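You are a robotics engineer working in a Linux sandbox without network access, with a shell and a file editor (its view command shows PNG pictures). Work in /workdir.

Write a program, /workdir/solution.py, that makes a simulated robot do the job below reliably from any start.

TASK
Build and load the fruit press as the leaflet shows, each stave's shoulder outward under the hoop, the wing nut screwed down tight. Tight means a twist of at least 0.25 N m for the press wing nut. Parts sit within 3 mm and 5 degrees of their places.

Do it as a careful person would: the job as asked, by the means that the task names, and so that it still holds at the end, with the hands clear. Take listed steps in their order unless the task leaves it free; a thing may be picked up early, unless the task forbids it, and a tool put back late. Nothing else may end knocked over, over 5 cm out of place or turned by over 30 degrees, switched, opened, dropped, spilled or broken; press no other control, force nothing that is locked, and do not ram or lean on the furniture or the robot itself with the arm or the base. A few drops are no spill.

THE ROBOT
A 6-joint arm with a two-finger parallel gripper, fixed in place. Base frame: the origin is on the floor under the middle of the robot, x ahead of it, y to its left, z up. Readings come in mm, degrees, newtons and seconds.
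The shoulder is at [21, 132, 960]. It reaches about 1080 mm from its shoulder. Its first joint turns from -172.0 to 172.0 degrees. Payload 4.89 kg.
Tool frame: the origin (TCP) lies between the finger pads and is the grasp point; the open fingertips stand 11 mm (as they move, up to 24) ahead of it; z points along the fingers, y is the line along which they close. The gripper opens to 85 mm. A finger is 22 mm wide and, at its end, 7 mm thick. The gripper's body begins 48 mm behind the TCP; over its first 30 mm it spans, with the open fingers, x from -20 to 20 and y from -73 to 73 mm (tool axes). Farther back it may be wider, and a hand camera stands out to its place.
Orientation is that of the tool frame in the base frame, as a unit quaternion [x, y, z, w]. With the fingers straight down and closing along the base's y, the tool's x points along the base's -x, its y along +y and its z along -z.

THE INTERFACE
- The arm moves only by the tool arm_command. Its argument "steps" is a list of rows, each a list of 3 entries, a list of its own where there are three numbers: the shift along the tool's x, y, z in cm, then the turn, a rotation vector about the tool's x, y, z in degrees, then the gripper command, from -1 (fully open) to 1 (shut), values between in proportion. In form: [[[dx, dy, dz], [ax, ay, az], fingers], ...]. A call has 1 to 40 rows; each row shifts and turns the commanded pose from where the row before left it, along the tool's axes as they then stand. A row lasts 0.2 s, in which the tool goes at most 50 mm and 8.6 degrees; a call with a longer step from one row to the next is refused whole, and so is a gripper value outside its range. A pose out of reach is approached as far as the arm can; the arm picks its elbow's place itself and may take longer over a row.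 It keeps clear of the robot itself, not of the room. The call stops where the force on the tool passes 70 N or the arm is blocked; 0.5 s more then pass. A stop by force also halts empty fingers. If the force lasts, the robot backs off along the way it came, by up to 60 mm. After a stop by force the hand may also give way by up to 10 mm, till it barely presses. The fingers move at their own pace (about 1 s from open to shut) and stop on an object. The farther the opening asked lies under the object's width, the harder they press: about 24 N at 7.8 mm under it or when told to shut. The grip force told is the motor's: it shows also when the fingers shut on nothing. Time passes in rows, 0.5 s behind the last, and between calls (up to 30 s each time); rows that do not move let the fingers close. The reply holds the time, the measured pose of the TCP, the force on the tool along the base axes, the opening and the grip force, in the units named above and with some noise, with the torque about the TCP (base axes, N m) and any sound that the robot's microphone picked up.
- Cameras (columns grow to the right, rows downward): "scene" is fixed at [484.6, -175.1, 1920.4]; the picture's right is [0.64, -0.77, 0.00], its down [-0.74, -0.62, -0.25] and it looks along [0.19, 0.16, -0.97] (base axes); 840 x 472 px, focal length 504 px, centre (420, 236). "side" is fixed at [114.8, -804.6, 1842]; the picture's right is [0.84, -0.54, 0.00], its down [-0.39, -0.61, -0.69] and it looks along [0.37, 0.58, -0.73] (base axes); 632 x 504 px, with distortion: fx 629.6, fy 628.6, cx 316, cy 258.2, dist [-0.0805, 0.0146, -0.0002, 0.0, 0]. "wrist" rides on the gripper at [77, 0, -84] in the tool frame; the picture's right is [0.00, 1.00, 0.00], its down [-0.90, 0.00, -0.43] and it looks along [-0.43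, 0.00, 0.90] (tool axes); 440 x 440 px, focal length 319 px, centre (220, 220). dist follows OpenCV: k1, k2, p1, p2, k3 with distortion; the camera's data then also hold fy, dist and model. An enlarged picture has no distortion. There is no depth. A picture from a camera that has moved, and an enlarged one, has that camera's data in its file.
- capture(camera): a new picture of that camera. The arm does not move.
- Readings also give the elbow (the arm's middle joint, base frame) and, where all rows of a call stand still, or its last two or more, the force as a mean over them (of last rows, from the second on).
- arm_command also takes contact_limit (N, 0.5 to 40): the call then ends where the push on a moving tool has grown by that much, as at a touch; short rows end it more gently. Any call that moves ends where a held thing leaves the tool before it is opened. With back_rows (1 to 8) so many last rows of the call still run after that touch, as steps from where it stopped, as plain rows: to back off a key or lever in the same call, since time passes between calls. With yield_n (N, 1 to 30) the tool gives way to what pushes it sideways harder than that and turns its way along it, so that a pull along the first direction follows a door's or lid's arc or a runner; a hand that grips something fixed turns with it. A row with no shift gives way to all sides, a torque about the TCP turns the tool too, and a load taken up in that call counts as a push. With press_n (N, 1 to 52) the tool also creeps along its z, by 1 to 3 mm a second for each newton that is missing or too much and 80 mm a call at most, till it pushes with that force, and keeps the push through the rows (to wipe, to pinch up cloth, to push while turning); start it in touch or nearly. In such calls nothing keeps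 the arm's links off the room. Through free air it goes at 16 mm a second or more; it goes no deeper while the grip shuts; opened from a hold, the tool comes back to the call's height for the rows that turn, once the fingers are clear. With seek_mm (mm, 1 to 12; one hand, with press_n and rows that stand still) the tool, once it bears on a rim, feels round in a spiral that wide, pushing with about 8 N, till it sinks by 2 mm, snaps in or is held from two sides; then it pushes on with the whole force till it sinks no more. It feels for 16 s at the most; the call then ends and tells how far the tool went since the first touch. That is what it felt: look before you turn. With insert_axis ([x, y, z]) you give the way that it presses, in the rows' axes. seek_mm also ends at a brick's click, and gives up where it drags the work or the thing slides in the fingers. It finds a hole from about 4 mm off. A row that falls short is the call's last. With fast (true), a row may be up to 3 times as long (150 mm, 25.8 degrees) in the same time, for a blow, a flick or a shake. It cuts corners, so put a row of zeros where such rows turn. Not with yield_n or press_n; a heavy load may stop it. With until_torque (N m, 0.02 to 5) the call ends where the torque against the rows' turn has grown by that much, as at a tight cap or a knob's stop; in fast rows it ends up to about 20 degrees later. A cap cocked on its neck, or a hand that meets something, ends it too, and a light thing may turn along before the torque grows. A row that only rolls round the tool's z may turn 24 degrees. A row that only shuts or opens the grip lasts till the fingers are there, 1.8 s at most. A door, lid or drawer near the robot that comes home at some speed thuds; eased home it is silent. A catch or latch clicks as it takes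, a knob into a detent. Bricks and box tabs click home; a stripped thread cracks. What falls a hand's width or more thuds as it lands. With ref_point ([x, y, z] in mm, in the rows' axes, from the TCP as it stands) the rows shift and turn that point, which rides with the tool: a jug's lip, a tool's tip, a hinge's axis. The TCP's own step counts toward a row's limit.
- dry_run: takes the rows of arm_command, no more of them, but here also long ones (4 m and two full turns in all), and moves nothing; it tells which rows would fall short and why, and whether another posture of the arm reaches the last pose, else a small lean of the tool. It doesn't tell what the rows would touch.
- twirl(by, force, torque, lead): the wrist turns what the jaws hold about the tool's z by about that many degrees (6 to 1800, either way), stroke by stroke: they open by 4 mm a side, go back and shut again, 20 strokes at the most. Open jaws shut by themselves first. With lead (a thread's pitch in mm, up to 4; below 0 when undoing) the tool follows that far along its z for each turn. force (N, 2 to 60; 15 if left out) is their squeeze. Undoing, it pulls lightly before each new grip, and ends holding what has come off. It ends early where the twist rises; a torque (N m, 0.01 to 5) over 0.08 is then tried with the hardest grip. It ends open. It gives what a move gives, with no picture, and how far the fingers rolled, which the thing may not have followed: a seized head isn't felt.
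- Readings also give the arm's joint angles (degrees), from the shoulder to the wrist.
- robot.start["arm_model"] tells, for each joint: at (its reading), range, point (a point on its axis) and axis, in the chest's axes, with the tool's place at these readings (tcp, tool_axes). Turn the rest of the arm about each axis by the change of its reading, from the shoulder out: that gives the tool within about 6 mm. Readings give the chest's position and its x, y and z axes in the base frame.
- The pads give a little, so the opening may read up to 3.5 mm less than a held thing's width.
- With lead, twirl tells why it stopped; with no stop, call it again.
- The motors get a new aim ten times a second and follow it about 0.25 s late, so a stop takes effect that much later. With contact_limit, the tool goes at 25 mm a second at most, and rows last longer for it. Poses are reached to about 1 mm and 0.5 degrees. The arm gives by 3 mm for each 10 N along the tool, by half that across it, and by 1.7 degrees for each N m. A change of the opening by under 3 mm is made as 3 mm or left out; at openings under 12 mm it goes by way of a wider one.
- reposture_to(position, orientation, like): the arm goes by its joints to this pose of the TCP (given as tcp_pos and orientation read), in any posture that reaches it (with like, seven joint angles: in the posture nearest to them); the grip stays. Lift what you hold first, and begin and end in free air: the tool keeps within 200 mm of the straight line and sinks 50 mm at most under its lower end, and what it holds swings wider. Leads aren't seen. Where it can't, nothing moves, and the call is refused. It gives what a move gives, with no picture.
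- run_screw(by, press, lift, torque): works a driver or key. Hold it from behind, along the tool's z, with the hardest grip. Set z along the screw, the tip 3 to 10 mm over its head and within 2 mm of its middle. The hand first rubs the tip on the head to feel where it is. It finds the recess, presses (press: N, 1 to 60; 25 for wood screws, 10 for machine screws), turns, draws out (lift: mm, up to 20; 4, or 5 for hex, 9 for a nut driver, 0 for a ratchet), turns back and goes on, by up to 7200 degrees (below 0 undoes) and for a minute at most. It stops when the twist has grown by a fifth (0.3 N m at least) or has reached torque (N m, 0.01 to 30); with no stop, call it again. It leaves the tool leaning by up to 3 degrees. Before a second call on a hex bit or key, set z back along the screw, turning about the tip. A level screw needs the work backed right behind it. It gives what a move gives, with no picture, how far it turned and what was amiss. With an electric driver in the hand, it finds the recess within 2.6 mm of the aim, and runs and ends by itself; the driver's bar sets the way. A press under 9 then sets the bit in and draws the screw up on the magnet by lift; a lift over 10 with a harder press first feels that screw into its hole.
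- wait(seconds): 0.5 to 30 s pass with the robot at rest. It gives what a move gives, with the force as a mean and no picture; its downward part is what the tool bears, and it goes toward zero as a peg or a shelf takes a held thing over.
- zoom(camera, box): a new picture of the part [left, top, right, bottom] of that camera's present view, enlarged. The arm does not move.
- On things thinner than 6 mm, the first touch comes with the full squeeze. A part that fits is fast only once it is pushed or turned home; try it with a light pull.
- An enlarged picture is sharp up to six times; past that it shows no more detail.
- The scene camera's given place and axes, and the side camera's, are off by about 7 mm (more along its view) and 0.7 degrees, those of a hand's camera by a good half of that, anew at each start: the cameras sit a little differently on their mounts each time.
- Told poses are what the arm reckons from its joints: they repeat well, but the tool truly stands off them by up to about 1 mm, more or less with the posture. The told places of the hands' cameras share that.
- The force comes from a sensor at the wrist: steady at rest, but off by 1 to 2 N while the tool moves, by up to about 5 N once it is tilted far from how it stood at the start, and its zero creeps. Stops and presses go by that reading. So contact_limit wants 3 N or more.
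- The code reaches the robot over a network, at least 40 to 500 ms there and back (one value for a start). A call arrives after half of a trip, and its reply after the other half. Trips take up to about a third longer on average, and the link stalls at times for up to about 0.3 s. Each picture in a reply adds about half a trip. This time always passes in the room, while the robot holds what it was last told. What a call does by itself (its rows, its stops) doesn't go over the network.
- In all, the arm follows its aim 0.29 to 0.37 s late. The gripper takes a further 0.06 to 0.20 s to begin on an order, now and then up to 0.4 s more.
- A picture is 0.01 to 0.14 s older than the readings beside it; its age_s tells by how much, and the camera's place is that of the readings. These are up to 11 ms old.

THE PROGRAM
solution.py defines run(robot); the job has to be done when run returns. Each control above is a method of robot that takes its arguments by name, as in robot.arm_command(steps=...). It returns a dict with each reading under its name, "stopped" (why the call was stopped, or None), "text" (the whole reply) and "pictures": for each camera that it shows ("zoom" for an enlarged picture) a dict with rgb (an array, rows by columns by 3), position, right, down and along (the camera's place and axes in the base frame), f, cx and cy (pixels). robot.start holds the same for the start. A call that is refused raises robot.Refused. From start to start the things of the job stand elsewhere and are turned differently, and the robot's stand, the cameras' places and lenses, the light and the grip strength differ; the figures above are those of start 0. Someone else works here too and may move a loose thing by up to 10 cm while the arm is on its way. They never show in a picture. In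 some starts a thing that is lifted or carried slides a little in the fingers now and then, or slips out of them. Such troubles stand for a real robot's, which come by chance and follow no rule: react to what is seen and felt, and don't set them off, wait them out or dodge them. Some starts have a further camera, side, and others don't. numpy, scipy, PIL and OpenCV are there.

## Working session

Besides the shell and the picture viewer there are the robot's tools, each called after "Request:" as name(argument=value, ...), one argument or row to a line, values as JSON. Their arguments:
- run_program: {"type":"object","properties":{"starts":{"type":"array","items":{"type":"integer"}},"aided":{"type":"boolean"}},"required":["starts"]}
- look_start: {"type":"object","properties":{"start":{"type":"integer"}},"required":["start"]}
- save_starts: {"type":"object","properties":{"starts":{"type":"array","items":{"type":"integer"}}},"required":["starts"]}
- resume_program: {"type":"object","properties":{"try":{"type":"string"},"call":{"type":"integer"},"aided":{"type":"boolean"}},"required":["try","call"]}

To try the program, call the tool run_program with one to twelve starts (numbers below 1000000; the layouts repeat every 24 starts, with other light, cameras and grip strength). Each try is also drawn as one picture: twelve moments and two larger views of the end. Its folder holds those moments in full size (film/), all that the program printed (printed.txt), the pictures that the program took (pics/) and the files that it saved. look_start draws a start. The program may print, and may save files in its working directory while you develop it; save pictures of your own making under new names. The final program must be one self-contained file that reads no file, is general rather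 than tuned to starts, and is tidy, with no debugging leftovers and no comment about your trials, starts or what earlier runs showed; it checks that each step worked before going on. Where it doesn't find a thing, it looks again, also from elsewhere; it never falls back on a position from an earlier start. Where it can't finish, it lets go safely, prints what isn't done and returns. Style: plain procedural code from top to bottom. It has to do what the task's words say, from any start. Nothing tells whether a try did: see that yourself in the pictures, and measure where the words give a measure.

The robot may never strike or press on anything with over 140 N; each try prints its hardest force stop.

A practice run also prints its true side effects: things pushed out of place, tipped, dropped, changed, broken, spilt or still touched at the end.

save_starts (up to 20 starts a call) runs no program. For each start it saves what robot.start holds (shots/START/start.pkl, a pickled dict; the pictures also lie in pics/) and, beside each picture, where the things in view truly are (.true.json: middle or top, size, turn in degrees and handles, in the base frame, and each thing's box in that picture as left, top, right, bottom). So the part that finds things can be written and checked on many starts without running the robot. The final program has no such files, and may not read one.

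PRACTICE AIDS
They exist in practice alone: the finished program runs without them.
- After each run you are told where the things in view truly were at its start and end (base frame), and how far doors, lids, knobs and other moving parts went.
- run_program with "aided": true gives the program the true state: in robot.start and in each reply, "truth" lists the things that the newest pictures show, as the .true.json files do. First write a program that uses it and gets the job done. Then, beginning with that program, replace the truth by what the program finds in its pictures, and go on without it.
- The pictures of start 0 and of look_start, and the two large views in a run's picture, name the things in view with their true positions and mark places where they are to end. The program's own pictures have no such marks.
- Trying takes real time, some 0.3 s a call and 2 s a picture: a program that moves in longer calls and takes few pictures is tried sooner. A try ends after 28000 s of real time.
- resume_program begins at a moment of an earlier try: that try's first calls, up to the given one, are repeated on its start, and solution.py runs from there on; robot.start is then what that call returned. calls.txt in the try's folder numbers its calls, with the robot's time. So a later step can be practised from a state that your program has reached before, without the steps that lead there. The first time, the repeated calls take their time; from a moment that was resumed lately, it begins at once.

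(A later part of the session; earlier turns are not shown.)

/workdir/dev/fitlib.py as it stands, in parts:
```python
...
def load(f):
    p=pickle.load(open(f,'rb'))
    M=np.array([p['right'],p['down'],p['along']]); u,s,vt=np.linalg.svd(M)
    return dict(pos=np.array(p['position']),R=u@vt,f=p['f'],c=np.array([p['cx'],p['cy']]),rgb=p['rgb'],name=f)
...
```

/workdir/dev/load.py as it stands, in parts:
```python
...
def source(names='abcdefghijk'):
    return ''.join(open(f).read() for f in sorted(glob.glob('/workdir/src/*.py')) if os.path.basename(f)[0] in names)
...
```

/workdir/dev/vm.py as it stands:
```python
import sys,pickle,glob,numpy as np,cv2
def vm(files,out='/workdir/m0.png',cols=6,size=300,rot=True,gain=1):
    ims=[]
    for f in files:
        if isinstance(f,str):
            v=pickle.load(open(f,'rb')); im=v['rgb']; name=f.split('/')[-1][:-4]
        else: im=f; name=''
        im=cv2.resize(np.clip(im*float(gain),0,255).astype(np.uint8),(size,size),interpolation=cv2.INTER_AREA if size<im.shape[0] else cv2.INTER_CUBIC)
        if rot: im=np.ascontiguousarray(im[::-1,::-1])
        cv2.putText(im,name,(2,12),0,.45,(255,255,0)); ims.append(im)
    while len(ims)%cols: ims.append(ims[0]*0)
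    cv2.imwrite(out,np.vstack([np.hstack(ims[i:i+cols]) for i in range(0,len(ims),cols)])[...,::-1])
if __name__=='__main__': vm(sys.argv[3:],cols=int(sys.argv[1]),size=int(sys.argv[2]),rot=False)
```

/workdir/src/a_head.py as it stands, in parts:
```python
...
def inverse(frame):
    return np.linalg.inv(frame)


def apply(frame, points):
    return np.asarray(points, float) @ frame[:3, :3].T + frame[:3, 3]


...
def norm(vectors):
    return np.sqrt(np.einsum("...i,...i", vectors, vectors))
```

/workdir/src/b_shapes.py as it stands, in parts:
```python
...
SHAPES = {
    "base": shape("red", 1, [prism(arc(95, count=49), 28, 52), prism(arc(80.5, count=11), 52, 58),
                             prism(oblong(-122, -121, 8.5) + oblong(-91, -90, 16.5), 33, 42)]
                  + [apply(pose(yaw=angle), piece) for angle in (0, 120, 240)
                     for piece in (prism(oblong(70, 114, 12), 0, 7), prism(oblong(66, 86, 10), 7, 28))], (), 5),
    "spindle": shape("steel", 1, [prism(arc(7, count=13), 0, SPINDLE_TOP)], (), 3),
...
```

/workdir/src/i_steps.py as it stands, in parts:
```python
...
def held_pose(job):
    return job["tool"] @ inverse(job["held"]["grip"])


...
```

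```bash
cd /workdir; ./lf 018_start26 018_start28 018_start29
```

```text
== 018_start26
#42 survey 25s  le73 ra87 pu89 bo91 pu95 bo95 st94 st64 st95 st94 st64 st95 st93 st89 st84 st92 bl94 bl90 bl89 bl91 wi89 ho64
#156 !! stopped in row 15: the held thing left the tool [767.0, 205.4, 892.9] w 0.0
#157 carry False 2.7s [767. 206. 893.]
#164 look_for_fallen None
#219 held st 0.94 [-0.4 0. -3.2][-0.3 -0.1 -0.6] w 10.1 err [1.8 -0.9 0.2] 0 1 SLID
#287 held st 0.86 [0.8 1.9 0.2][-0.1 -0.1 1.8] w 10.1 err [-0.2 -0.7 0.7] 0 2 SLID
#289 lower False [-0.4 0.2 17.4]
#293 lower False [-0.6 -0.1 17.3]
#324 make_way 6s stave [729.9 176. 746.8][136.9 -90. 7.3] s0.83 False
#333 make_way 5s stave [730. 176. 746.8][132.3 -90. 11.9] s0.82 False
#342 make_way 6s stave [730.2 175.9 746.9][137.1 -90. 7.] s0.81 False
#366 survey 14s  le73 ra87 bl96 bl90 bl86 bl92 wi89 ho73 st86
#374 make_way 6s stave [730.3 176.1 746.9][137.7 -90. 6.4] s0.80 False
#383 make_way 6s stave [730.2 175.9 746.9][135.5 -90. 8.6] s0.84 False
#392 make_way 6s stave [730.1 176. 746.9][134.3 -90. 9.9] s0.81 False
#401 make_way 5s stave [730.1 176.1 746.8][131.8 -90. 12.4] s0.79 False
#425 survey 19s  le73 ra87 bl92 bl90 bl86 bl88 wi88 ho61 st91
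#433 make_way 5s stave [730.4 175.9 746.8][132. -90. 12.2] s0.83 False
#442 make_way 6s stave [730.2 176. 746.8][135.1 -90. 9.1] s0.80 False
#451 make_way 6s stave [730. 176. 746.8][131.5 -90. 12.7] s0.84 False
#460 make_way 6s stave [730.1 176. 746.9][136.8 -90. 7.3] s0.80 False
#484 survey 17s  le73 ra87 bl93 bl92 bl89 bl89 wi89 ho64 st86
#492 make_way 6s stave [730.2 175.9 746.8][129.8 -90. 14.4] s0.83 False
#501 make_way 6s stave [730.3 175.9 746.8][131.2 -90. 13.] s0.83 False
#510 make_way 6s stave [730.1 176.1 746.8][133.3 -90. 10.8] s0.81 False
#519 make_way 5s stave [730.3 175.9 746.9][139.7 -90. 4.6] s0.81 False
#543 survey 16s  le73 ra87 bl97 bl87 bl87 bl93 wi91 ho73 st87
#551 make_way 4s stave [730.1 176. 746.8][135. -90. 9.2] s0.81 False
#560 make_way 5s stave [730.3 176.1 746.8][133.1 -90. 11.] s0.82 False
#569 make_way 4s stave [729.9 175.8 746.8][131.9 -90. 12.3] s0.83 False
#578 make_way 4s stave [730. 176. 746.8][132.1 -90. 12.1] s0.82 False
#578 STEP the staves False
== 018_start28
#42 survey 24s  le66 ra79 bo89 bo86 pu90 pu85 st86 st79 st80 st81 st79 st73 st76 st87 st84 st88 bl91 bl81 bl74 bl79 wi90 ho62
#74 TAKE False pulp bundle [673.6 126.6 740.8][94. 0. 0.] s0.88
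#86 make_way 0s stave [658.9 -11.4 740.8][-15.3 0. 0.] s0.85 True
#86 make_way 3s stave [658.9 -11.4 740.8][-15.3 0. 0.] s0.85 True
#95 held st 0.89 [0.7 0.7 -1.9][-0.2 -0.3 -1.2] w 10.0 err [0.1 -1.1 2.1] 1 1 SLID
#141 CHECK False board [0.4 2. -0.7][0.8 0.6 -0.3] s0.81
#194 held st 0.81 [-0.6 -4.2 0.1][-0.6 0.3 -2.4] w 10.0 err [0.7 2.6 0.6] 0 2 SLID
#196 lower False [0.8 -0.5 17.6]
#198 held st 0.82 [-0.4 -1.3 -2.4][-0.6 0.3 -1.7] w 10.0 err [0.8 2.2 2.4] 2 2 SLID
#200 lower False [0. 0. 14.8]
#204 lower False [0.3 -0. 14.8]
#208 lower False [0.2 0. 14.2]
#212 lower False [-0.2 0.4 14.2]
#216 lower False [-1. -0.1 13.6]
#220 held st 0.83 [0.6 1.9 1.1][1.1 -0.4 2.6] w 10.0 err [-0.9 3. 2.8] 6 3 SLID
#224 put_aside stave [750.1 274.8 739.3][-0.1 -0. 0.4] s0.50
#417 held ho 0.00 [0. -0. 0.][0. 0. -0.] w 16.0 err SLID
#450 held bl 0.64 [-1.4 -0. 1.6][0.2 -0.5 0.4] w 22.0 err [1.9 -0.6 0.1] 2 1 SLID
#475 held bl 0.61 [-3.1 0.4 1.8][-0.1 1.2 0.] w 22.0 err SLID
#483 CHECK False block [2.1 0.8 -0.6][0.4 0. 1.4] s0.84
#516 held bl 0.69 [4.3 0.7 5.3][-0.1 -3.7 -0.3] w 22.0 err [-3.2 -0.7 -5.6] 0 4 SLID
#524 CHECK False block [-3.1 0.6 -0.9][0.5 0.1 1.8] s0.81
#556 held bl 0.72 [1.9 -0.1 1.2][-0.3 -0.8 0.1] w 22.0 err SLID
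#657 tighten False 934.9 [-0.0
#665 tighten True 934.4 [-0.18, 0.37, 0.5]
== 018_start29
#42 survey 26s  le83 ra80 bo91 pu91 bo94 pu88 st92 st90 st86 st87 st95 st85 st69 st92 st90 st86 bl92 bl92 bl80 bl90 wi90 ho62
#53 TAKE False pulp bundle [511.4 -13.1 740.2][155.9 -0. -0.] s0.88
#155 held st 0.87 [0.5 1.3 -4.3][-1.8 0. -0.4] w 10.1 err [-0.7 -3.1 4.7] 1 0 SLID
#157 lower False [-0.9 -0.3 13.9]
#161 lower False [-0.4 0.3 13.8]
#165 lower False [-0.7 -0.8 13.6]
#169 lower False [-0.5 0.2 13.4]
#173 lower False [-0.4 -0.4 13.4]
#177 lower False [-0.8 0.6 13.6]
#186 put_aside stave [574.7 -380.8 736.2][-0. -0. 0.3] s0.50
#564 tighten True 937.6 [-0.07, 0.04
```

View /workdir/runs/018_start26/film.png

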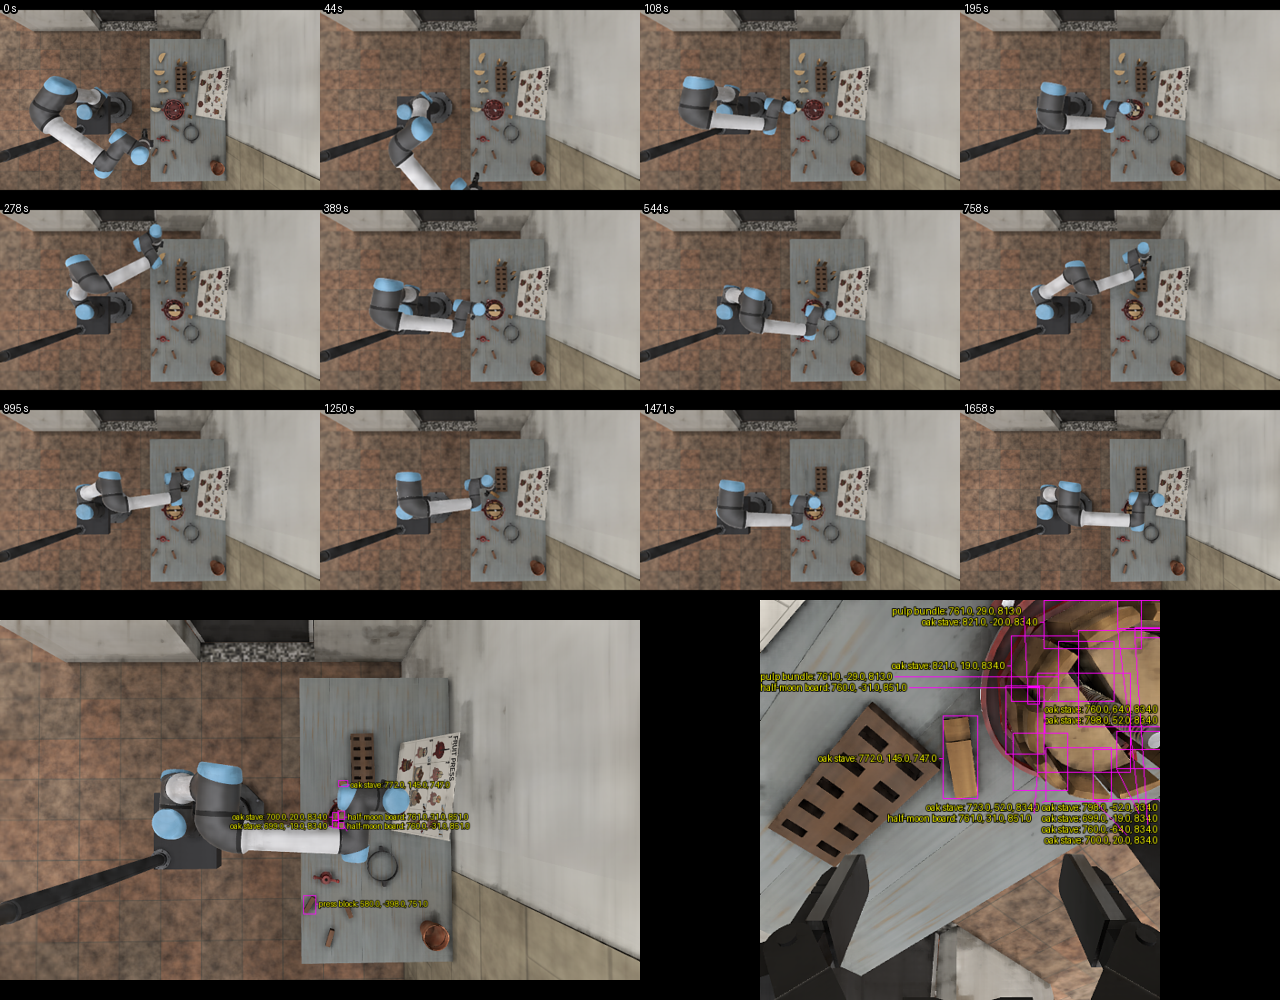

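```bash
cd /workdir; cat dev/t6.py dev/x_hand.py dev/x_nut.py dev/t2.py; ./lg 018_start28 '^#(18[5-9]|19[0-9]|20[0-4]) '; ./lg 018_start29 '^#(14[5-9]|15[0-9]|16[0-4]) '
```

```text
from load import *
exec(source()); G=globals(); ims=[]
d=glob.glob('/workdir/runs/%s*'%sys.argv[1])[0]
for n in sys.argv[2:]:
    v=pickle.load(open(d+'/v%04d.pkl'%int(n),'rb')); job=v['job']
    t={'kind':job['held']['kind'],'pose':held_pose(job)}
    ims.append(overlay(v,[t],G,2)[120:760,240:640] if t['kind']=='stave' else overlay(v,[t],G,2)[120:760,140:740])
show(ims,5)
def _test(robot):
    job = begin(robot); calibrate(job, find_base(job)); survey(job)
    steps = {s[1]: s for s in leaflet_steps()}
    def shot(tag):
        k = SHAPES[job['held']['kind']]
        v = take_view(job, apply(held_pose(job), k['middle']), k['radius'] + 15); _log('SHOT', tag, job['held']['kind'], v['n'])
    for name in ('stave', 'stave', 'stave', 'pulp bundle', 'board', 'block', 'hoop', 'wing nut'):
        thing = min((t for t in job['things'] if t['kind'] == name and not t.get('moves')), key=lambda t: norm(middle_of(t) - job['press'][:3, 3]))
        if not study(job, thing): continue
        plan = plan_move(job, thing, open_goals(job, steps[name]))
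        if not plan or not take(job, thing, plan): continue
        shot('R')
        g = plan['goal']
        carry(job, shifted(g['pose'], (g['entry'] + 25) * UP + g.get('door', 0)), 0)
        if not holding(job): continue
        shot('C')
        t = {'kind': name, 'pose': held_pose(job)}; pts = obstacles(job)
        spot = next(s for s in free_spots(job, t, pose()) if room_to_set(job, s, job['held'], pts) > 15)
        carry(job, shifted(spot['pose'], 22 * UP), 0)
        if not holding(job): continue
        shot('C'); top = job['aim']
        for ang, f in ((6, 12), (-8, 30)):
            move(job, [nudged(top, [0, 0, 0, 0, ang, 0])]); move(job, [shifted(job['aim'], -32 * UP)], step=4, contact_limit=f)
            move(job, [shifted(job['aim'], 10 * UP), top]); 
            if not holding(job): break
            shot('S')
            r = posture(job['arm'], top)['roll']; move(job, [shifted(top, 110 * UP), nudged(shifted(top, 110 * UP), [0, 0, 0, 0, 0, -90 * np.sign(r)])]); shot('S2'); move(job, [shifted(top, 110 * UP), top])
        if holding(job):
            move(job, [shifted(job['aim'], -40 * UP)], step=4, contact_limit=8); let_go(job)
def _resume(robot, path):
    job = _pk.load(open(path, 'rb')); job['robot'] = robot
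    return job
def _test(robot):
    job = _resume(robot, '/workdir/runs/012_start25/state_0482.pkl')
    nut = [t for t in job['things'] if t['kind'] == 'wing nut'][0]
    inspect(job, middle_of(nut))
    goals = [{'pose': job['press'] @ pose(SPINDLE_TOP * UP, yaw), 'cost': 0, 'facing': np.zeros(3)} for yaw in range(0, 360, 10)]
    plan = plan_move(job, nut, goals)
    g = min(goals, key=lambda g: abs(posture(job['arm'], g['pose'] @ plan['grip'])['roll'] + 130))
    take(job, nut, plan)
    travel(job, shifted(g['pose'] @ job['held']['grip'], 45 * UP))
    lower(job, g['pose'], 0, 6)
    start = job['tool']
    def rep(r, w): _log(w, 'z %.1f' % (held_pose(job)[2, 3]), 'roll', r['joint angles'][-1], r['ft_force'], r['wrist_torque'], r['grip_width'], (r['stopped'] or '')[:60], r.get('sound', ''))
    for k in range(16):
        r = take_reading(job, robot.arm_command(steps=[[[0, 0, 0], [0, 0, 10], 1]] * 18, press_n=6, until_torque=0.15)); rep(r, 'turn')
        if r['stopped']: print(r['text']); break
        job['aim'] = job['tool']; here = shifted(start, (job['tool'][2, 3] - start[2, 3]) * UP)
        set_grip(job, 46)
        move(job, [shifted(job['aim'], 28 * UP), shifted(nudged(here, [0, 0, 0, 0, 0, 90]), 28 * UP), shifted(here, 28 * UP)], step=15)
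        move(job, [here], step=5, contact_limit=6)
        set_grip(job, 0)
    for k in range(25):
        r = take_reading(job, robot.arm_command(steps=[[[0, 0, 0], [0, 0, 1], 1]] * 2 + [[[0, 0, 0], [0, 0, 0], 1]] * 2)); rep(r, 'step')
        if r['wrist_torque'][2] > 0.4: break
    rep(take_reading(job, robot.wait(seconds=1)), 'wait')
    job['aim'] = job['tool']; set_grip(job, 50); move(job, [shifted(job['aim'], 100 * UP)], step=15)
    for side in (-50, 50):
        look_from(job, apply(job['press'], 100 * UP), side, 260); take_view(job, apply(job['press'], 100 * UP), 100)
import sys; A=sys.argv[1:]; sys.argv=sys.argv[:1]
exec(open('mock.py').read())
def setup(s):
    job=pickle.load(open('job%d.pkl'%s,'rb'))
    job['things']=[t for t in job['things'] if t['pose'][2,2]>.99]
    job.update(arm=st['arm'],held=None,opening=85,width=85,press=job['base']@pose(42*UP)); job['aim']=job['tool']=tool_pose((600,0,1200))
    S.update(rows=0,warn=[],gap={},log=[]); return job
def pic(job,out='/workdir/m0.png',ways=()):
    im=np.full((800,1500,3),255,np.uint8)
    def uv(p): return np.c_[750-p[:,1],1200-p[:,0]].astype(np.int32)
    for u in uv(job['bare']): cv2.circle(im,tuple(u.tolist()),2,(220,220,220),-1)
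    for t in job['things']:
        for pc in SHAPES[t['kind']]['pieces']: cv2.polylines(im,[cv2.convexHull(uv(apply(t['pose'],pc)))],True,(0,0,200),1)
    for w in ways: cv2.polylines(im,[uv(w)],False,(0,160,0),1)
    return im
if __name__=='__main__':
    ims=[]
    for s in (24,30):
        job=setup(s); ims.append(pic(job))
        for t in job['things']:
            if t['kind'] in (('stave',) if s==24 else ('wing nut',)):
                pts=obstacles(job,t); print(s,t['kind'],t['pose'][:2,3].round(),round(heading(t['pose'][:3,0])),[round(float(room_to_take(job,t,g,pts)[0])) for g in grips_for(job,t)[:22]])
    cv2.imwrite('/workdir/m0.png',cv2.resize(np.vstack(ims),None,fx=.7,fy=.7,interpolation=cv2.INTER_AREA))
#185 inspect 1s [799. 10.] [183, 185] st70 st92 st85 
#191 TAKE True stave [799.3 9.6 740.8][27.7 0. -0.] s0.71 grip [-1.8 0. 105.5][-90. 0. 180.] w10 o32 c3.8 -> 1 w 10.0
#193 carry True 0.9s [864. -26. 916.]
#194 held st 0.81 [-0.6 -4.2 0.1][-0.6 0.3 -2.4] w 10.0 err [0.7 2.6 0.6] 0 2 SLID
#196 lower False [0.8 -0.5 17.6]
#198 held st 0.82 [-0.4 -1.3 -2.4][-0.6 0.3 -1.7] w 10.0 err [0.8 2.2 2.4] 2 2 SLID
#200 lower False [0. 0. 14.8]
#202 held st 0.83 [0.2 -0.1 0.1][0.2 0.1 -0.5] w 10.0 err [0.1 1.9 2.1] 4 0 
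#204 lower False [0.3 -0. 14.8]
#146 inspect 1s [607. -5.] [144, 146] st85 st87 st94 
#152 TAKE True stave [606.7 -5.8 746.5][-152. -0.4 0.5] s0.86 grip [-1.8 0. 105.5][-90. 0. 180.] w10 o32 c3.8 -> 4 w 10.1
#154 carry True 0.9s [572. -72. 915.]
#155 held st 0.87 [0.5 1.3 -4.3][-1.8 0. -0.4] w 10.1 err [-0.7 -3.1 4.7] 1 0 SLID
#157 lower False [-0.9 -0.3 13.9]
#159 held st 0.84 [0.5 0.2 -0.1][-0.4 -0.1 0.1] w 10.1 err [-0.8 -2.8 4.7] 0 0 
#161 lower False [-0.4 0.3 13.8]
#163 held st 0.86 [0.3 0.1 -0.1][0.1 -0.1 -0.1] w 10.1 err [-1.1 -2.8 5.3] 0 0 
```

```bash
cd /workdir/dev; cat load.py; python t6.py 018_start28 191 194 198 > /dev/null; cp ../m0.png ../m1.png; python t6.py 018_start29 152 155 159; grep -A1 -E '^#(19[0-9]) ' ../runs/018_start28/calls.log | cut -c1-200
```

```text
import sys,glob,pickle,os,time
import numpy as np
np.set_printoptions(suppress=True,precision=2,linewidth=170)
sys.path.insert(0,'/workdir/dev')
from vm import vm
def source(names='abcdefghijk'):
    return ''.join(open(f).read() for f in sorted(glob.glob('/workdir/src/*.py')) if os.path.basename(f)[0] in names)
def views(d): return [dict(pickle.load(open(f,'rb')),name=f) for f in sorted(glob.glob(str(d)+'/v*.pkl'))]
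import cv2
def truth_things(V,G):
    T={}
    for v in V:
        for t in v['truth'] or []: T[(t['name'],tuple(t['centre']))]=t
    o=[]
    for t in T.values():
        k={'oak stave':'stave','pulp bundle':'pulp bundle','half-moon board':'board','press block':'block'}[t['name']]
        o.append({'kind':k,'pose':G['pose']((t['centre'][0],t['centre'][1],t['foot_top_z'][0]),t['yaw'])})
    return o
def overlay(v,things,G,k=2,gain=1.2):
    im=cv2.resize(np.clip(v['rgb']*gain,0,255).astype(np.uint8),None,fx=k,fy=k,interpolation=cv2.INTER_CUBIC)
    for t in things:
        if np.abs(G['project'](v,G['middle_of'](t))-220).max()>400: continue
        P,N=G['outline'](t,v)
        for u in G['project'](v,P): cv2.circle(im,tuple(np.round(((u+.5)*k-.5)*16).astype(int).tolist()),14,(0,255,0),-1,cv2.LINE_AA,4)
    return im
PAL={'table':(128,128,128),'dark':(0,0,0),'white':(255,255,255),'red':(255,0,0),'pale':(255,255,120),'oak':(0,200,0),'brown':(0,80,255)}
def labels(v):
    im=sum(v['colours'][k][...,None]*np.array(c) for k,c in PAL.items())
    return (im*(.4+.6*v['clear'][...,None])+(1-v['clear'][...,None])*np.array([60,0,60])).clip(0,255).astype(np.uint8)
def start(s,G):
    cal=pickle.load(open('/workdir/dev/cal.pkl','rb')); V=views('/workdir/data/%d'%s)
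    X=np.vstack([G['log_colours'](v['rgb'])[60:280].reshape(-1,3)[::7,:2] for v in V[5:10]]); w=np.median(X,0)
    for r in(.1,.05,.03): w=np.median(X[np.linalg.norm(X-w,axis=1)<r],0)
    job={'mount':cal[s][0],'cast':w,'base':cal[s][1],'table':cal[s][1][2,3]}
    for v in V: G['prepare_view'](job,v)
    return job,V
def rect(v,G,o,ex,ey,xr,yr,res,grid=10,gain=1.2):
    xs=np.arange(xr[0],xr[1],res); ys=np.arange(yr[1],yr[0],-res); X,Y=np.meshgrid(xs,ys)
    P=np.array(o,float)+X[...,None]*np.array(ex,float)+Y[...,None]*np.array(ey,float)
    u=G['project'](v,P).astype(np.float32)
    im=cv2.remap(v['rgb'],u[...,0],u[...,1],cv2.INTER_CUBIC)
    im=np.clip(im*float(gain),0,255).astype(np.uint8); ov=im.copy()
    for x in np.arange(np.ceil(xr[0]/grid)*grid,xr[1],grid):
        i=int(round((x-xr[0])/res)); cv2.line(ov,(i,0),(i,9999),(0,255,0),1); cv2.putText(im,'%g'%x,(i+1,12),0,.35,(255,255,0))
    for y in np.arange(np.ceil(yr[0]/grid)*grid,yr[1],grid):
        i=int(round((yr[1]-y)/res)); cv2.line(ov,(0,i),(9999,i),(0,255,0),1); cv2.putText(im,'%g'%y,(1,i-2),0,.35,(255,255,0))
    return cv2.addWeighted(im,.8,ov,.2,0)
def show(ims,cols=9,out='/workdir/m0.png'):
    rows=[ims[i:i+cols] for i in range(0,len(ims),cols)]; o=[]
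    for r in rows:
        h=max(i.shape[0] for i in r); o.append(np.hstack([np.pad(i,((0,h-i.shape[0]),(0,4),(0,0))) for i in r]))
    w=max(i.shape[1] for i in o)
    cv2.imwrite(out,np.vstack([np.pad(i,((0,4),(0,w-i.shape[1]),(0,0))) for i in o])[...,::-1])
def old_views(d,names,G,tool_from=True):
    o={}
    for n in names:
        p=pickle.load(open('/workdir/runs/%s/%s.pkl'%(d,n),'rb')); v=G['make_view'](p,None,85)
        v['tool']=v['told']@np.linalg.inv(G['camera_pose'](np.eye(4))); o[n]=v
    return o
#190 arm_ {'steps': 2} t526.2 p[797.7, 8.5, 845.6] F[0.1, 0.7, 0.3] T[-0.08, 0.02, 0.03] w10.0/42.9  
#191 zoom {'camera': 'wrist', 'box': [75, 102, 355, 382]} tNone pNone FNone TNone wNone/None  
#192 arm_ {'steps': 13} t531.4 p[847.5, -14.2, 914.9] F[-0.1, 1.2, -0.4] T[-0.16, 0.01, 0.02] w10.0/42.3  
#193 arm_ {'steps': 6, 'contact_limit': 6.0} t533.7 p[864.2, -26.5, 915.7] F[-0.2, 1.1, -0.6] T[-0.16, -0.01, 0.0] w10.0/43.1  
#194 zoom {'camera': 'wrist', 'box': [75, 102, 355, 382]} tNone pNone FNone TNone wNone/None  
#195 arm_ {'steps': 8, 'contact_limit': 6.0} t537.0 p[846.5, -50.9, 912.8] F[0.3, 1.0, -0.3] T[-0.13, 0.05, 0.0] w10.0/43.1  
#196 arm_ {'steps': 22, 'contact_limit': 6.0} t539.6 p[847.7, -50.4, 905.1] F[0.7, 1.2, 0.4] T[-0.2, 0.07, 0.03] w10.0/43.3 stopped in row 8: TOUCH 
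#197 arm_ {'steps': 6} t541.8 p[863.8, -26.0, 915.4] F[0.0, 0.6, -0.2] T[-0.07, 0.0, 0.01] w10.0/42.9  
#198 zoom {'camera': 'wrist', 'box': [75, 97, 357, 379]} tNone pNone FNone TNone wNone/None  
#199 arm_ {'steps': 8, 'contact_limit': 6.0} t545.2 p[848.0, -52.0, 911.8] F[0.6, 1.1, 0.1] T[-0.14, 0.11, 0.03] w10.0/43.3  
#200 arm_ {'steps': 20, 'contact_limit': 6.0} t547.6 p[848.0, -52.1, 904.7] F[0.9, 0.7, 1.3] T[-0.06, 0.09, 0.04] w10.0/42.7 stopped in row 8: TOUCH 
```

View /workdir/m1.png

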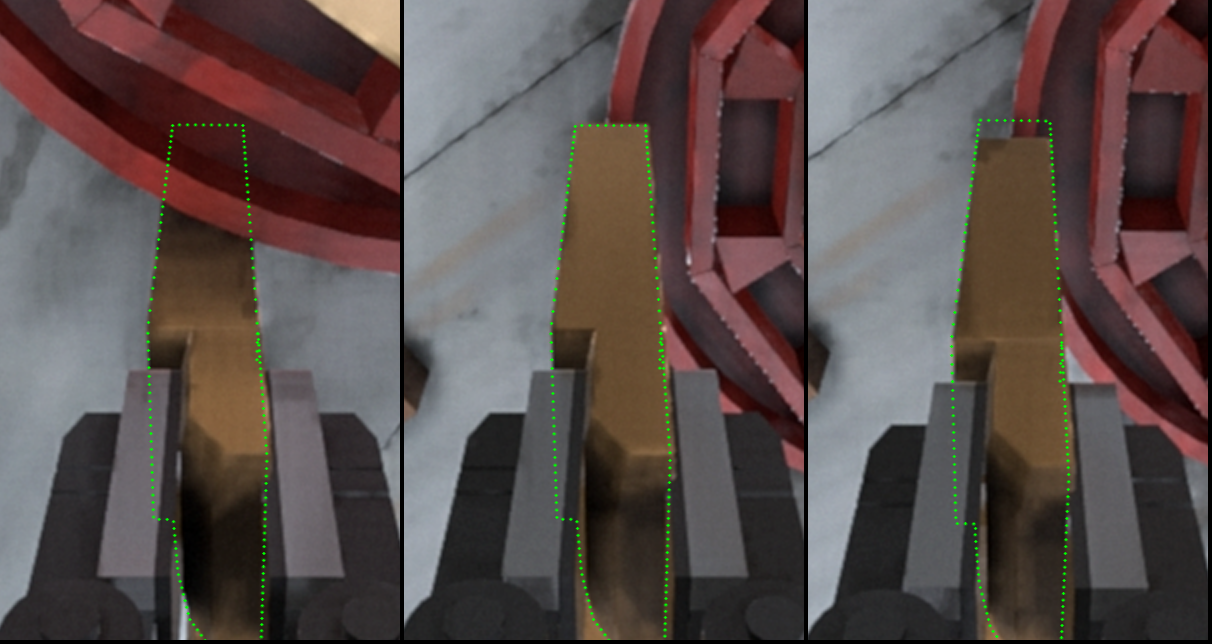

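View /workdir/m0.png

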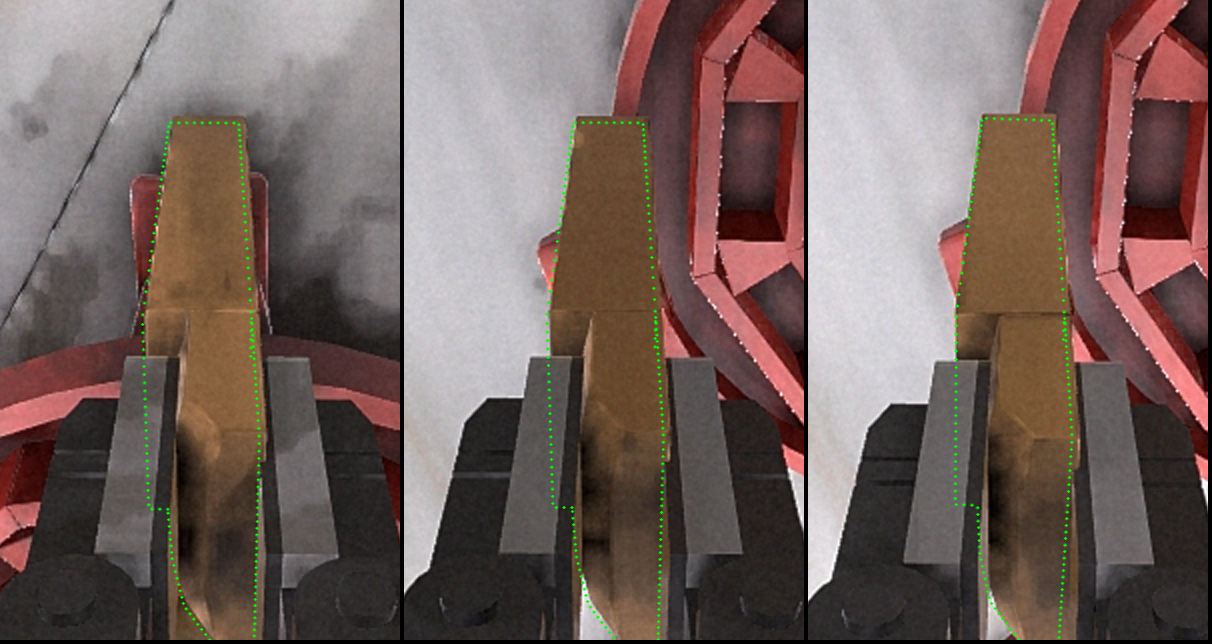

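```bash
cd /workdir/dev; cat > hs.py <<'E'
# in-hand samples: list of (run, ref view, later views)
from load import *
exec(source()); G=globals()
NAMES={'oak stave':'stave','pulp bundle':'pulp bundle','half-moon board':'board','press block':'block'}
def samples(runs):
    out=[]
    for r in runs:
        for d in sorted(glob.glob('/workdir/runs/%s*'%r)):
            cur=None
            for f in sorted(glob.glob(d+'/v*.pkl')):
                v=pickle.load(open(f,'rb')); h=v['job']['held']
                if not h: cur=None; continue
                if v['f']<330: continue
                v['run']=d[-11:]
                if cur is None or ('outline' not in h and r>='018') or np.abs(cur[0]['job']['held']['tool']-h['tool']).max()>1e-6: cur=[v]; out.append(cur)
                else: cur.append(v)
    return out
def true_in_tool(v):
    k=v['job']['held']['kind']; c=apply(held_pose(v['job']),SHAPES[k]['middle'])
    t=[t for t in v['truth'] or [] if NAMES[t['name']]==k and norm(np.array(t['centre'])-c)<25]
    return (apply(inverse(v['tool']),t[0]['centre']),t[0]['tilt']) if t else (None,None)
if __name__=='__main__':
    S=samples(['017','018']); pickle.dump(S,open('hs.pkl','wb'))
    for s in S:
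        k=s[0]['job']['held']['kind']; a,_=true_in_tool(s[0])
        if a is None: continue
        m=apply(inverse(s[0]['job']['held']['grip']),SHAPES[k]['middle'])
        o=[]
        for v in s[1:4]:
            b,t=true_in_tool(v)
            if b is not None: o.append('%d %s t%d'%(v['n'],(b-a).round(0).astype(int),t))
        print(s[0]['run'][-2:],k[:2],s[0]['n'],(a-m).round(1),' | '.join(o))
E
python hs.py | sed 's/  */ /g'
```

```text
26 st 52 [-0.2 -0. -1.3] 55 [0 1 1] t0 | 59 [0 0 1] t0 | 63 [0 0 0] t0
26 st 86 [ 0.1 0.7 -1.3] 89 [-1 0 0] t0 | 92 [1 1 0] t0 | 96 [0 1 1] t0
26 st 119 [-0.3 0.4 -1.3] 122 [0 0 1] t0 | 126 [1 0 0] t0 | 130 [ 0 -1 1] t0
26 pu 153 [ 0.2 -0.5 -0.8] 156 [0 0 0] t0 | 159 [0 0 0] t0 | 163 [-1 0 0] t4
26 bo 186 [-0.5 -0.3 0.3] 189 [-2 1 1] t1 | 192 [-3 0 1] t1 | 196 [-3 0 -1] t5
26 bl 213 [-0.6 0.1 0.2] 216 [ 0 -1 0] t0 | 219 [1 0 0] t0 | 223 [ 1 -1 0] t0
29 st 52 [ 0.9 0.4 -1.3] 55 [0 0 0] t0 | 58 [-2 -1 0] t0 | 62 [-2 -1 1] t0
29 st 85 [-0.3 0.8 -1.2] 88 [0 0 0] t0 | 91 [-1 -2 0] t0 | 95 [-2 -2 1] t0
29 st 118 [ 0.2 1.6 -1.2] 121 [0 0 1] t0 | 124 [ 1 -2 0] t0 | 128 [ 1 -1 0] t0
29 pu 151 [-0.8 -0. -1. ] 154 [1 0 0] t0 | 158 [ 2 -1 1] t0 | 162 [ 2 -2 1] t1
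29 bo 185 [ 1.1 -1.4 0.6] 188 [-1 1 0] t0 | 192 [-2 1 0] t0 | 196 [-2 1 1] t6
29 bl 219 [ 0.7 -0.5 -2.6] 222 [-1 0 1] t1 | 225 [1 1 1] t1 | 229 [ 1 0 -3] t6
26 pu 52 [-0.2 0.6 -0.8] 55 [ 0 -1 0] t0
26 pu 73 [-0.5 0.1 -0.7] 76 [ 0 -1 0] t0
26 bo 94 [-0.5 -0.3 0. ] 98 [0 0 0] t0
26 bo 116 [ 0.4 -0.6 0.3] 120 [0 0 0] t0
26 st 138 [ 0.2 0.2 -1.3] 141 [-1 0 1] t0
26 st 155 [-0.1 0.5 -1.3] 
26 st 182 [ 0.2 -0.3 -1.3] 185 [-1 1 0] t0
26 st 199 [ 0.6 -0.5 -1.3] 202 [-1 0 1] t0
26 st 216 [ 0.2 0.7 -1.3] 219 [-1 1 4] t0
26 st 233 [ 0.1 -0.7 -1.3] 236 [0 0 1] t0
26 st 250 [ 0.1 -0.1 -1.4] 253 [-1 0 0] t0
26 st 267 [ 0.1 0.5 -1.4] 270 [1 1 0] t1
26 st 284 [-0.7 -0.5 -1.2] 287 [1 0 0] t0 | 291 [1 1 0] t2 | 295 [0 0 1] t3
26 st 309 [ 0.1 -0. -1.3] 312 [-1 0 1] t0
28 pu 52 [-0.2 0.7 -0.2] 55 [1 0 0] t0
28 st 92 [-0.4 0. -0.7] 95 [ 0 -1 0] t1
28 pu 109 [-0.1 0.3 -0.2] 112 [ 0 -1 0] t0
28 bo 130 [-0.3 0.2 0.9] 133 [0 0 1] t0
28 bo 151 [-0.2 1. 1.1] 
28 bo 170 [ 0.7 -0.3 1. ] 173 [-1 0 -1] t0
28 st 191 [-0.5 0.1 -0.7] 194 [ 0 -1 0] t0 | 198 [ 0 -1 1] t2 | 202 [0 0 1] t4
28 st 234 [ 1. 0.4 -0.7] 237 [0 0 0] t0
28 st 251 [ 1.2 -0.5 -0.7] 254 [-1 0 0] t0
28 st 268 [ 0.2 0.2 -0.7] 271 [0 0 1] t0
28 st 285 [-0.2 0.4 -0.7] 288 [ 0 -1 0] t0
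28 st 302 [ 0.9 0.3 -0.7] 305 [ 0 -1 1] t0
28 st 319 [ 0.7 0.1 -1.9] 322 [-1 0 0] t0
28 st 336 [-1.2 -0. -0.7] 339 [1 0 1] t0
28 st 353 [ 0.5 0.1 -0.5] 357 [0 0 0] t0
28 st 371 [ 0.1 -0. -0.7] 374 [1 0 1] t0
28 st 388 [-1. 0.3 -0.7] 391 [-1 -1 1] t0
28 bl 447 [-0.4 0.8 -1.5] 450 [ 0 -2 0] t2
28 bl 512 [ 1.2 -0.5 0.8] 516 [0 0 0] t0
28 bl 534 [-0. 0.1 0.6] 
29 pu 63 [ 0.5 0.2 -0.7] 66 [-1 0 0] t0
29 pu 88 [ 1.1 -0.2 -0.5] 91 [-1 1 0] t0
29 bo 109 [ 1. -1.4 0.5] 112 [-1 1 0] t0
29 bo 130 [-0.3 0.9 0.1] 134 [1 0 0] t0
29 st 152 [ 1. 0.7 -1.1] 155 [0 0 1] t1 | 159 [ 0 -1 1] t0 | 163 [ 0 -1 0] t0
29 st 196 [-0.3 0.9 -1.3] 199 [-1 -1 1] t0
29 st 213 [ 0.5 1.7 -1.3] 216 [ 0 -3 1] t0
29 st 230 [ 0.3 -0.8 -1.3] 234 [-1 1 1] t0
29 st 248 [ 0.8 -0.3 -1.3] 252 [-3 -1 1] t0
29 st 266 [ 0.9 0.7 -2.2] 269 [-1 -1 1] t0
29 st 283 [ 0.1 -0.7 -1.3] 286 [ 0 -1 1] t0
29 st 300 [ 0.8 1.1 -1.3] 303 [ 0 -2 1] t0
29 st 317 [-1.3 0.5 -1.3] 320 [ 3 -1 0] t0
29 st 334 [-0.6 1. -1.3] 337 [ 1 -1 0] t0
29 st 351 [-1.7 -1. -1.3] 355 [2 1 0] t0
29 bl 398 [-0.3 1.4 -2.6] 401 [-1 -1 0] t1
29 bl 419 [-0.5 0.8 -1.6] 422 [0 0 0] t1
```

```bash
cd /workdir/dev; cat > hs2.py <<'E'
from hs import *
n=0
for s in samples(['012','013','014','015','016']):
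    v=s[0]; h=v['job']['held']; k=h['kind']; a,t=true_in_tool(v)
    if a is None: continue
    m=apply(inverse(h['grip']),SHAPES[k]['middle']); n+=1
    t0=np.degrees(np.arccos(min(1,held_pose(v['job'])[2,2])))
    if norm(a-m-(0,0,-1))>2.6 or abs(t-t0)>1.5: print(v['run'],k[:2],v['n'],(a-m).round(1),t,round(t0),'mid in tool',m.round())
print(n)
E
python hs2.py | sed 's/  */ /g'; python t6.py 018_start28 512 516 447 450
```

```text
Traceback (most recent call last):
  File "/workdir/dev/hs2.py", line 3, in <module>
    for s in samples(['012','013','014','015','016']):
             ~~~~~~~^^^^^^^^^^^^^^^^^^^^^^^^^^^^^^^^^
  File "/workdir/dev/hs.py", line 15, in samples
    if cur is None or ('outline' not in h and r>='018') or np.abs(cur[0]['job']['held']['tool']-h['tool']).max()>1e-6: cur=[v]; out.append(cur)
                                                                  ~~~~~~~~~~~~~~~~~~~~~^^^^^^^^
KeyError: 'tool'
```

View /workdir/m0.png

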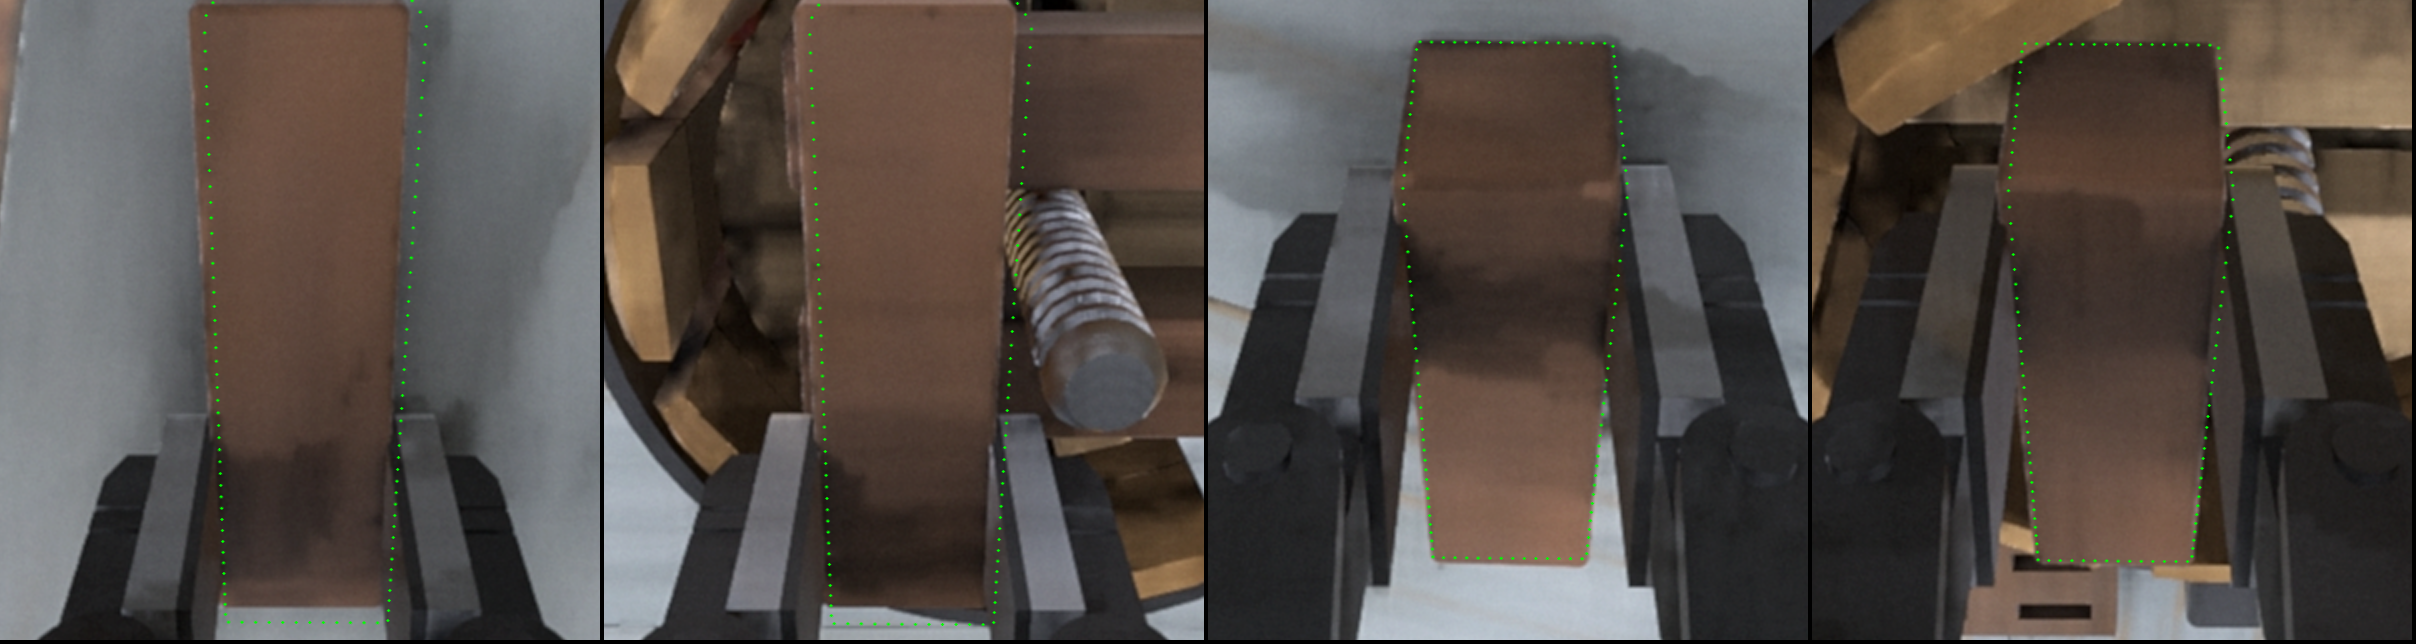

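```bash
cd /workdir/dev; cat > hs2.py <<'E'
from hs import *
n=0; last=None
for d in sorted(glob.glob('/workdir/runs/01[2-6]*')):
  for f in sorted(glob.glob(d+'/v*.pkl')):
    v=pickle.load(open(f,'rb')); h=v['job']['held']
    if not h or v['f']<330: last=None; continue
    if last: continue
    last=1
    k=h['kind']; a,t=true_in_tool(v)
    if a is None: continue
    m=apply(inverse(h['grip']),SHAPES[k]['middle']); n+=1
    t0=np.degrees(np.arccos(min(1,held_pose(v['job'])[2,2])))
    if norm(a-m-(0,0,-1))>2.6 or abs(t-t0)>1.5: print(d[-11:],k[:2],v['n'],(a-m).round(1),t,round(t0),'mid in tool',m.round())
print(n)
E
python hs2.py | sed 's/  */ /g'; grep -h 'left the tool' ../runs/01*/log.txt | cut -c1-120
```

```text
0
#53 t121 !! stopped in row 4: the held thing left the tool; the commanded pose is now the measured one {'heard': 'thud'}
#154 t382 !! stopped in row 7: the held thing left the tool; the commanded pose is now the measured one  [633.9, 469.0, 
#298 t759 !! stopped in row 6: the held thing left the tool; the commanded pose is now the measured one  [862.1, 424.1, 
#745 t1925 !! stopped in row 7: the held thing left the tool; the commanded pose is now the measured one {'heard': 'thud
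#284 t760 !! stopped in row 10: the held thing left the tool; the commanded pose is now the measured one {'heard': 'thud
#199 t505 !! stopped in row 16: the held thing left the tool; the commanded pose is now the measured one  [590.6, 86.2, 
#156 t407 !! stopped in row 15: the held thing left the tool; the commanded pose is now the measured one  [767.0, 205.4,
```

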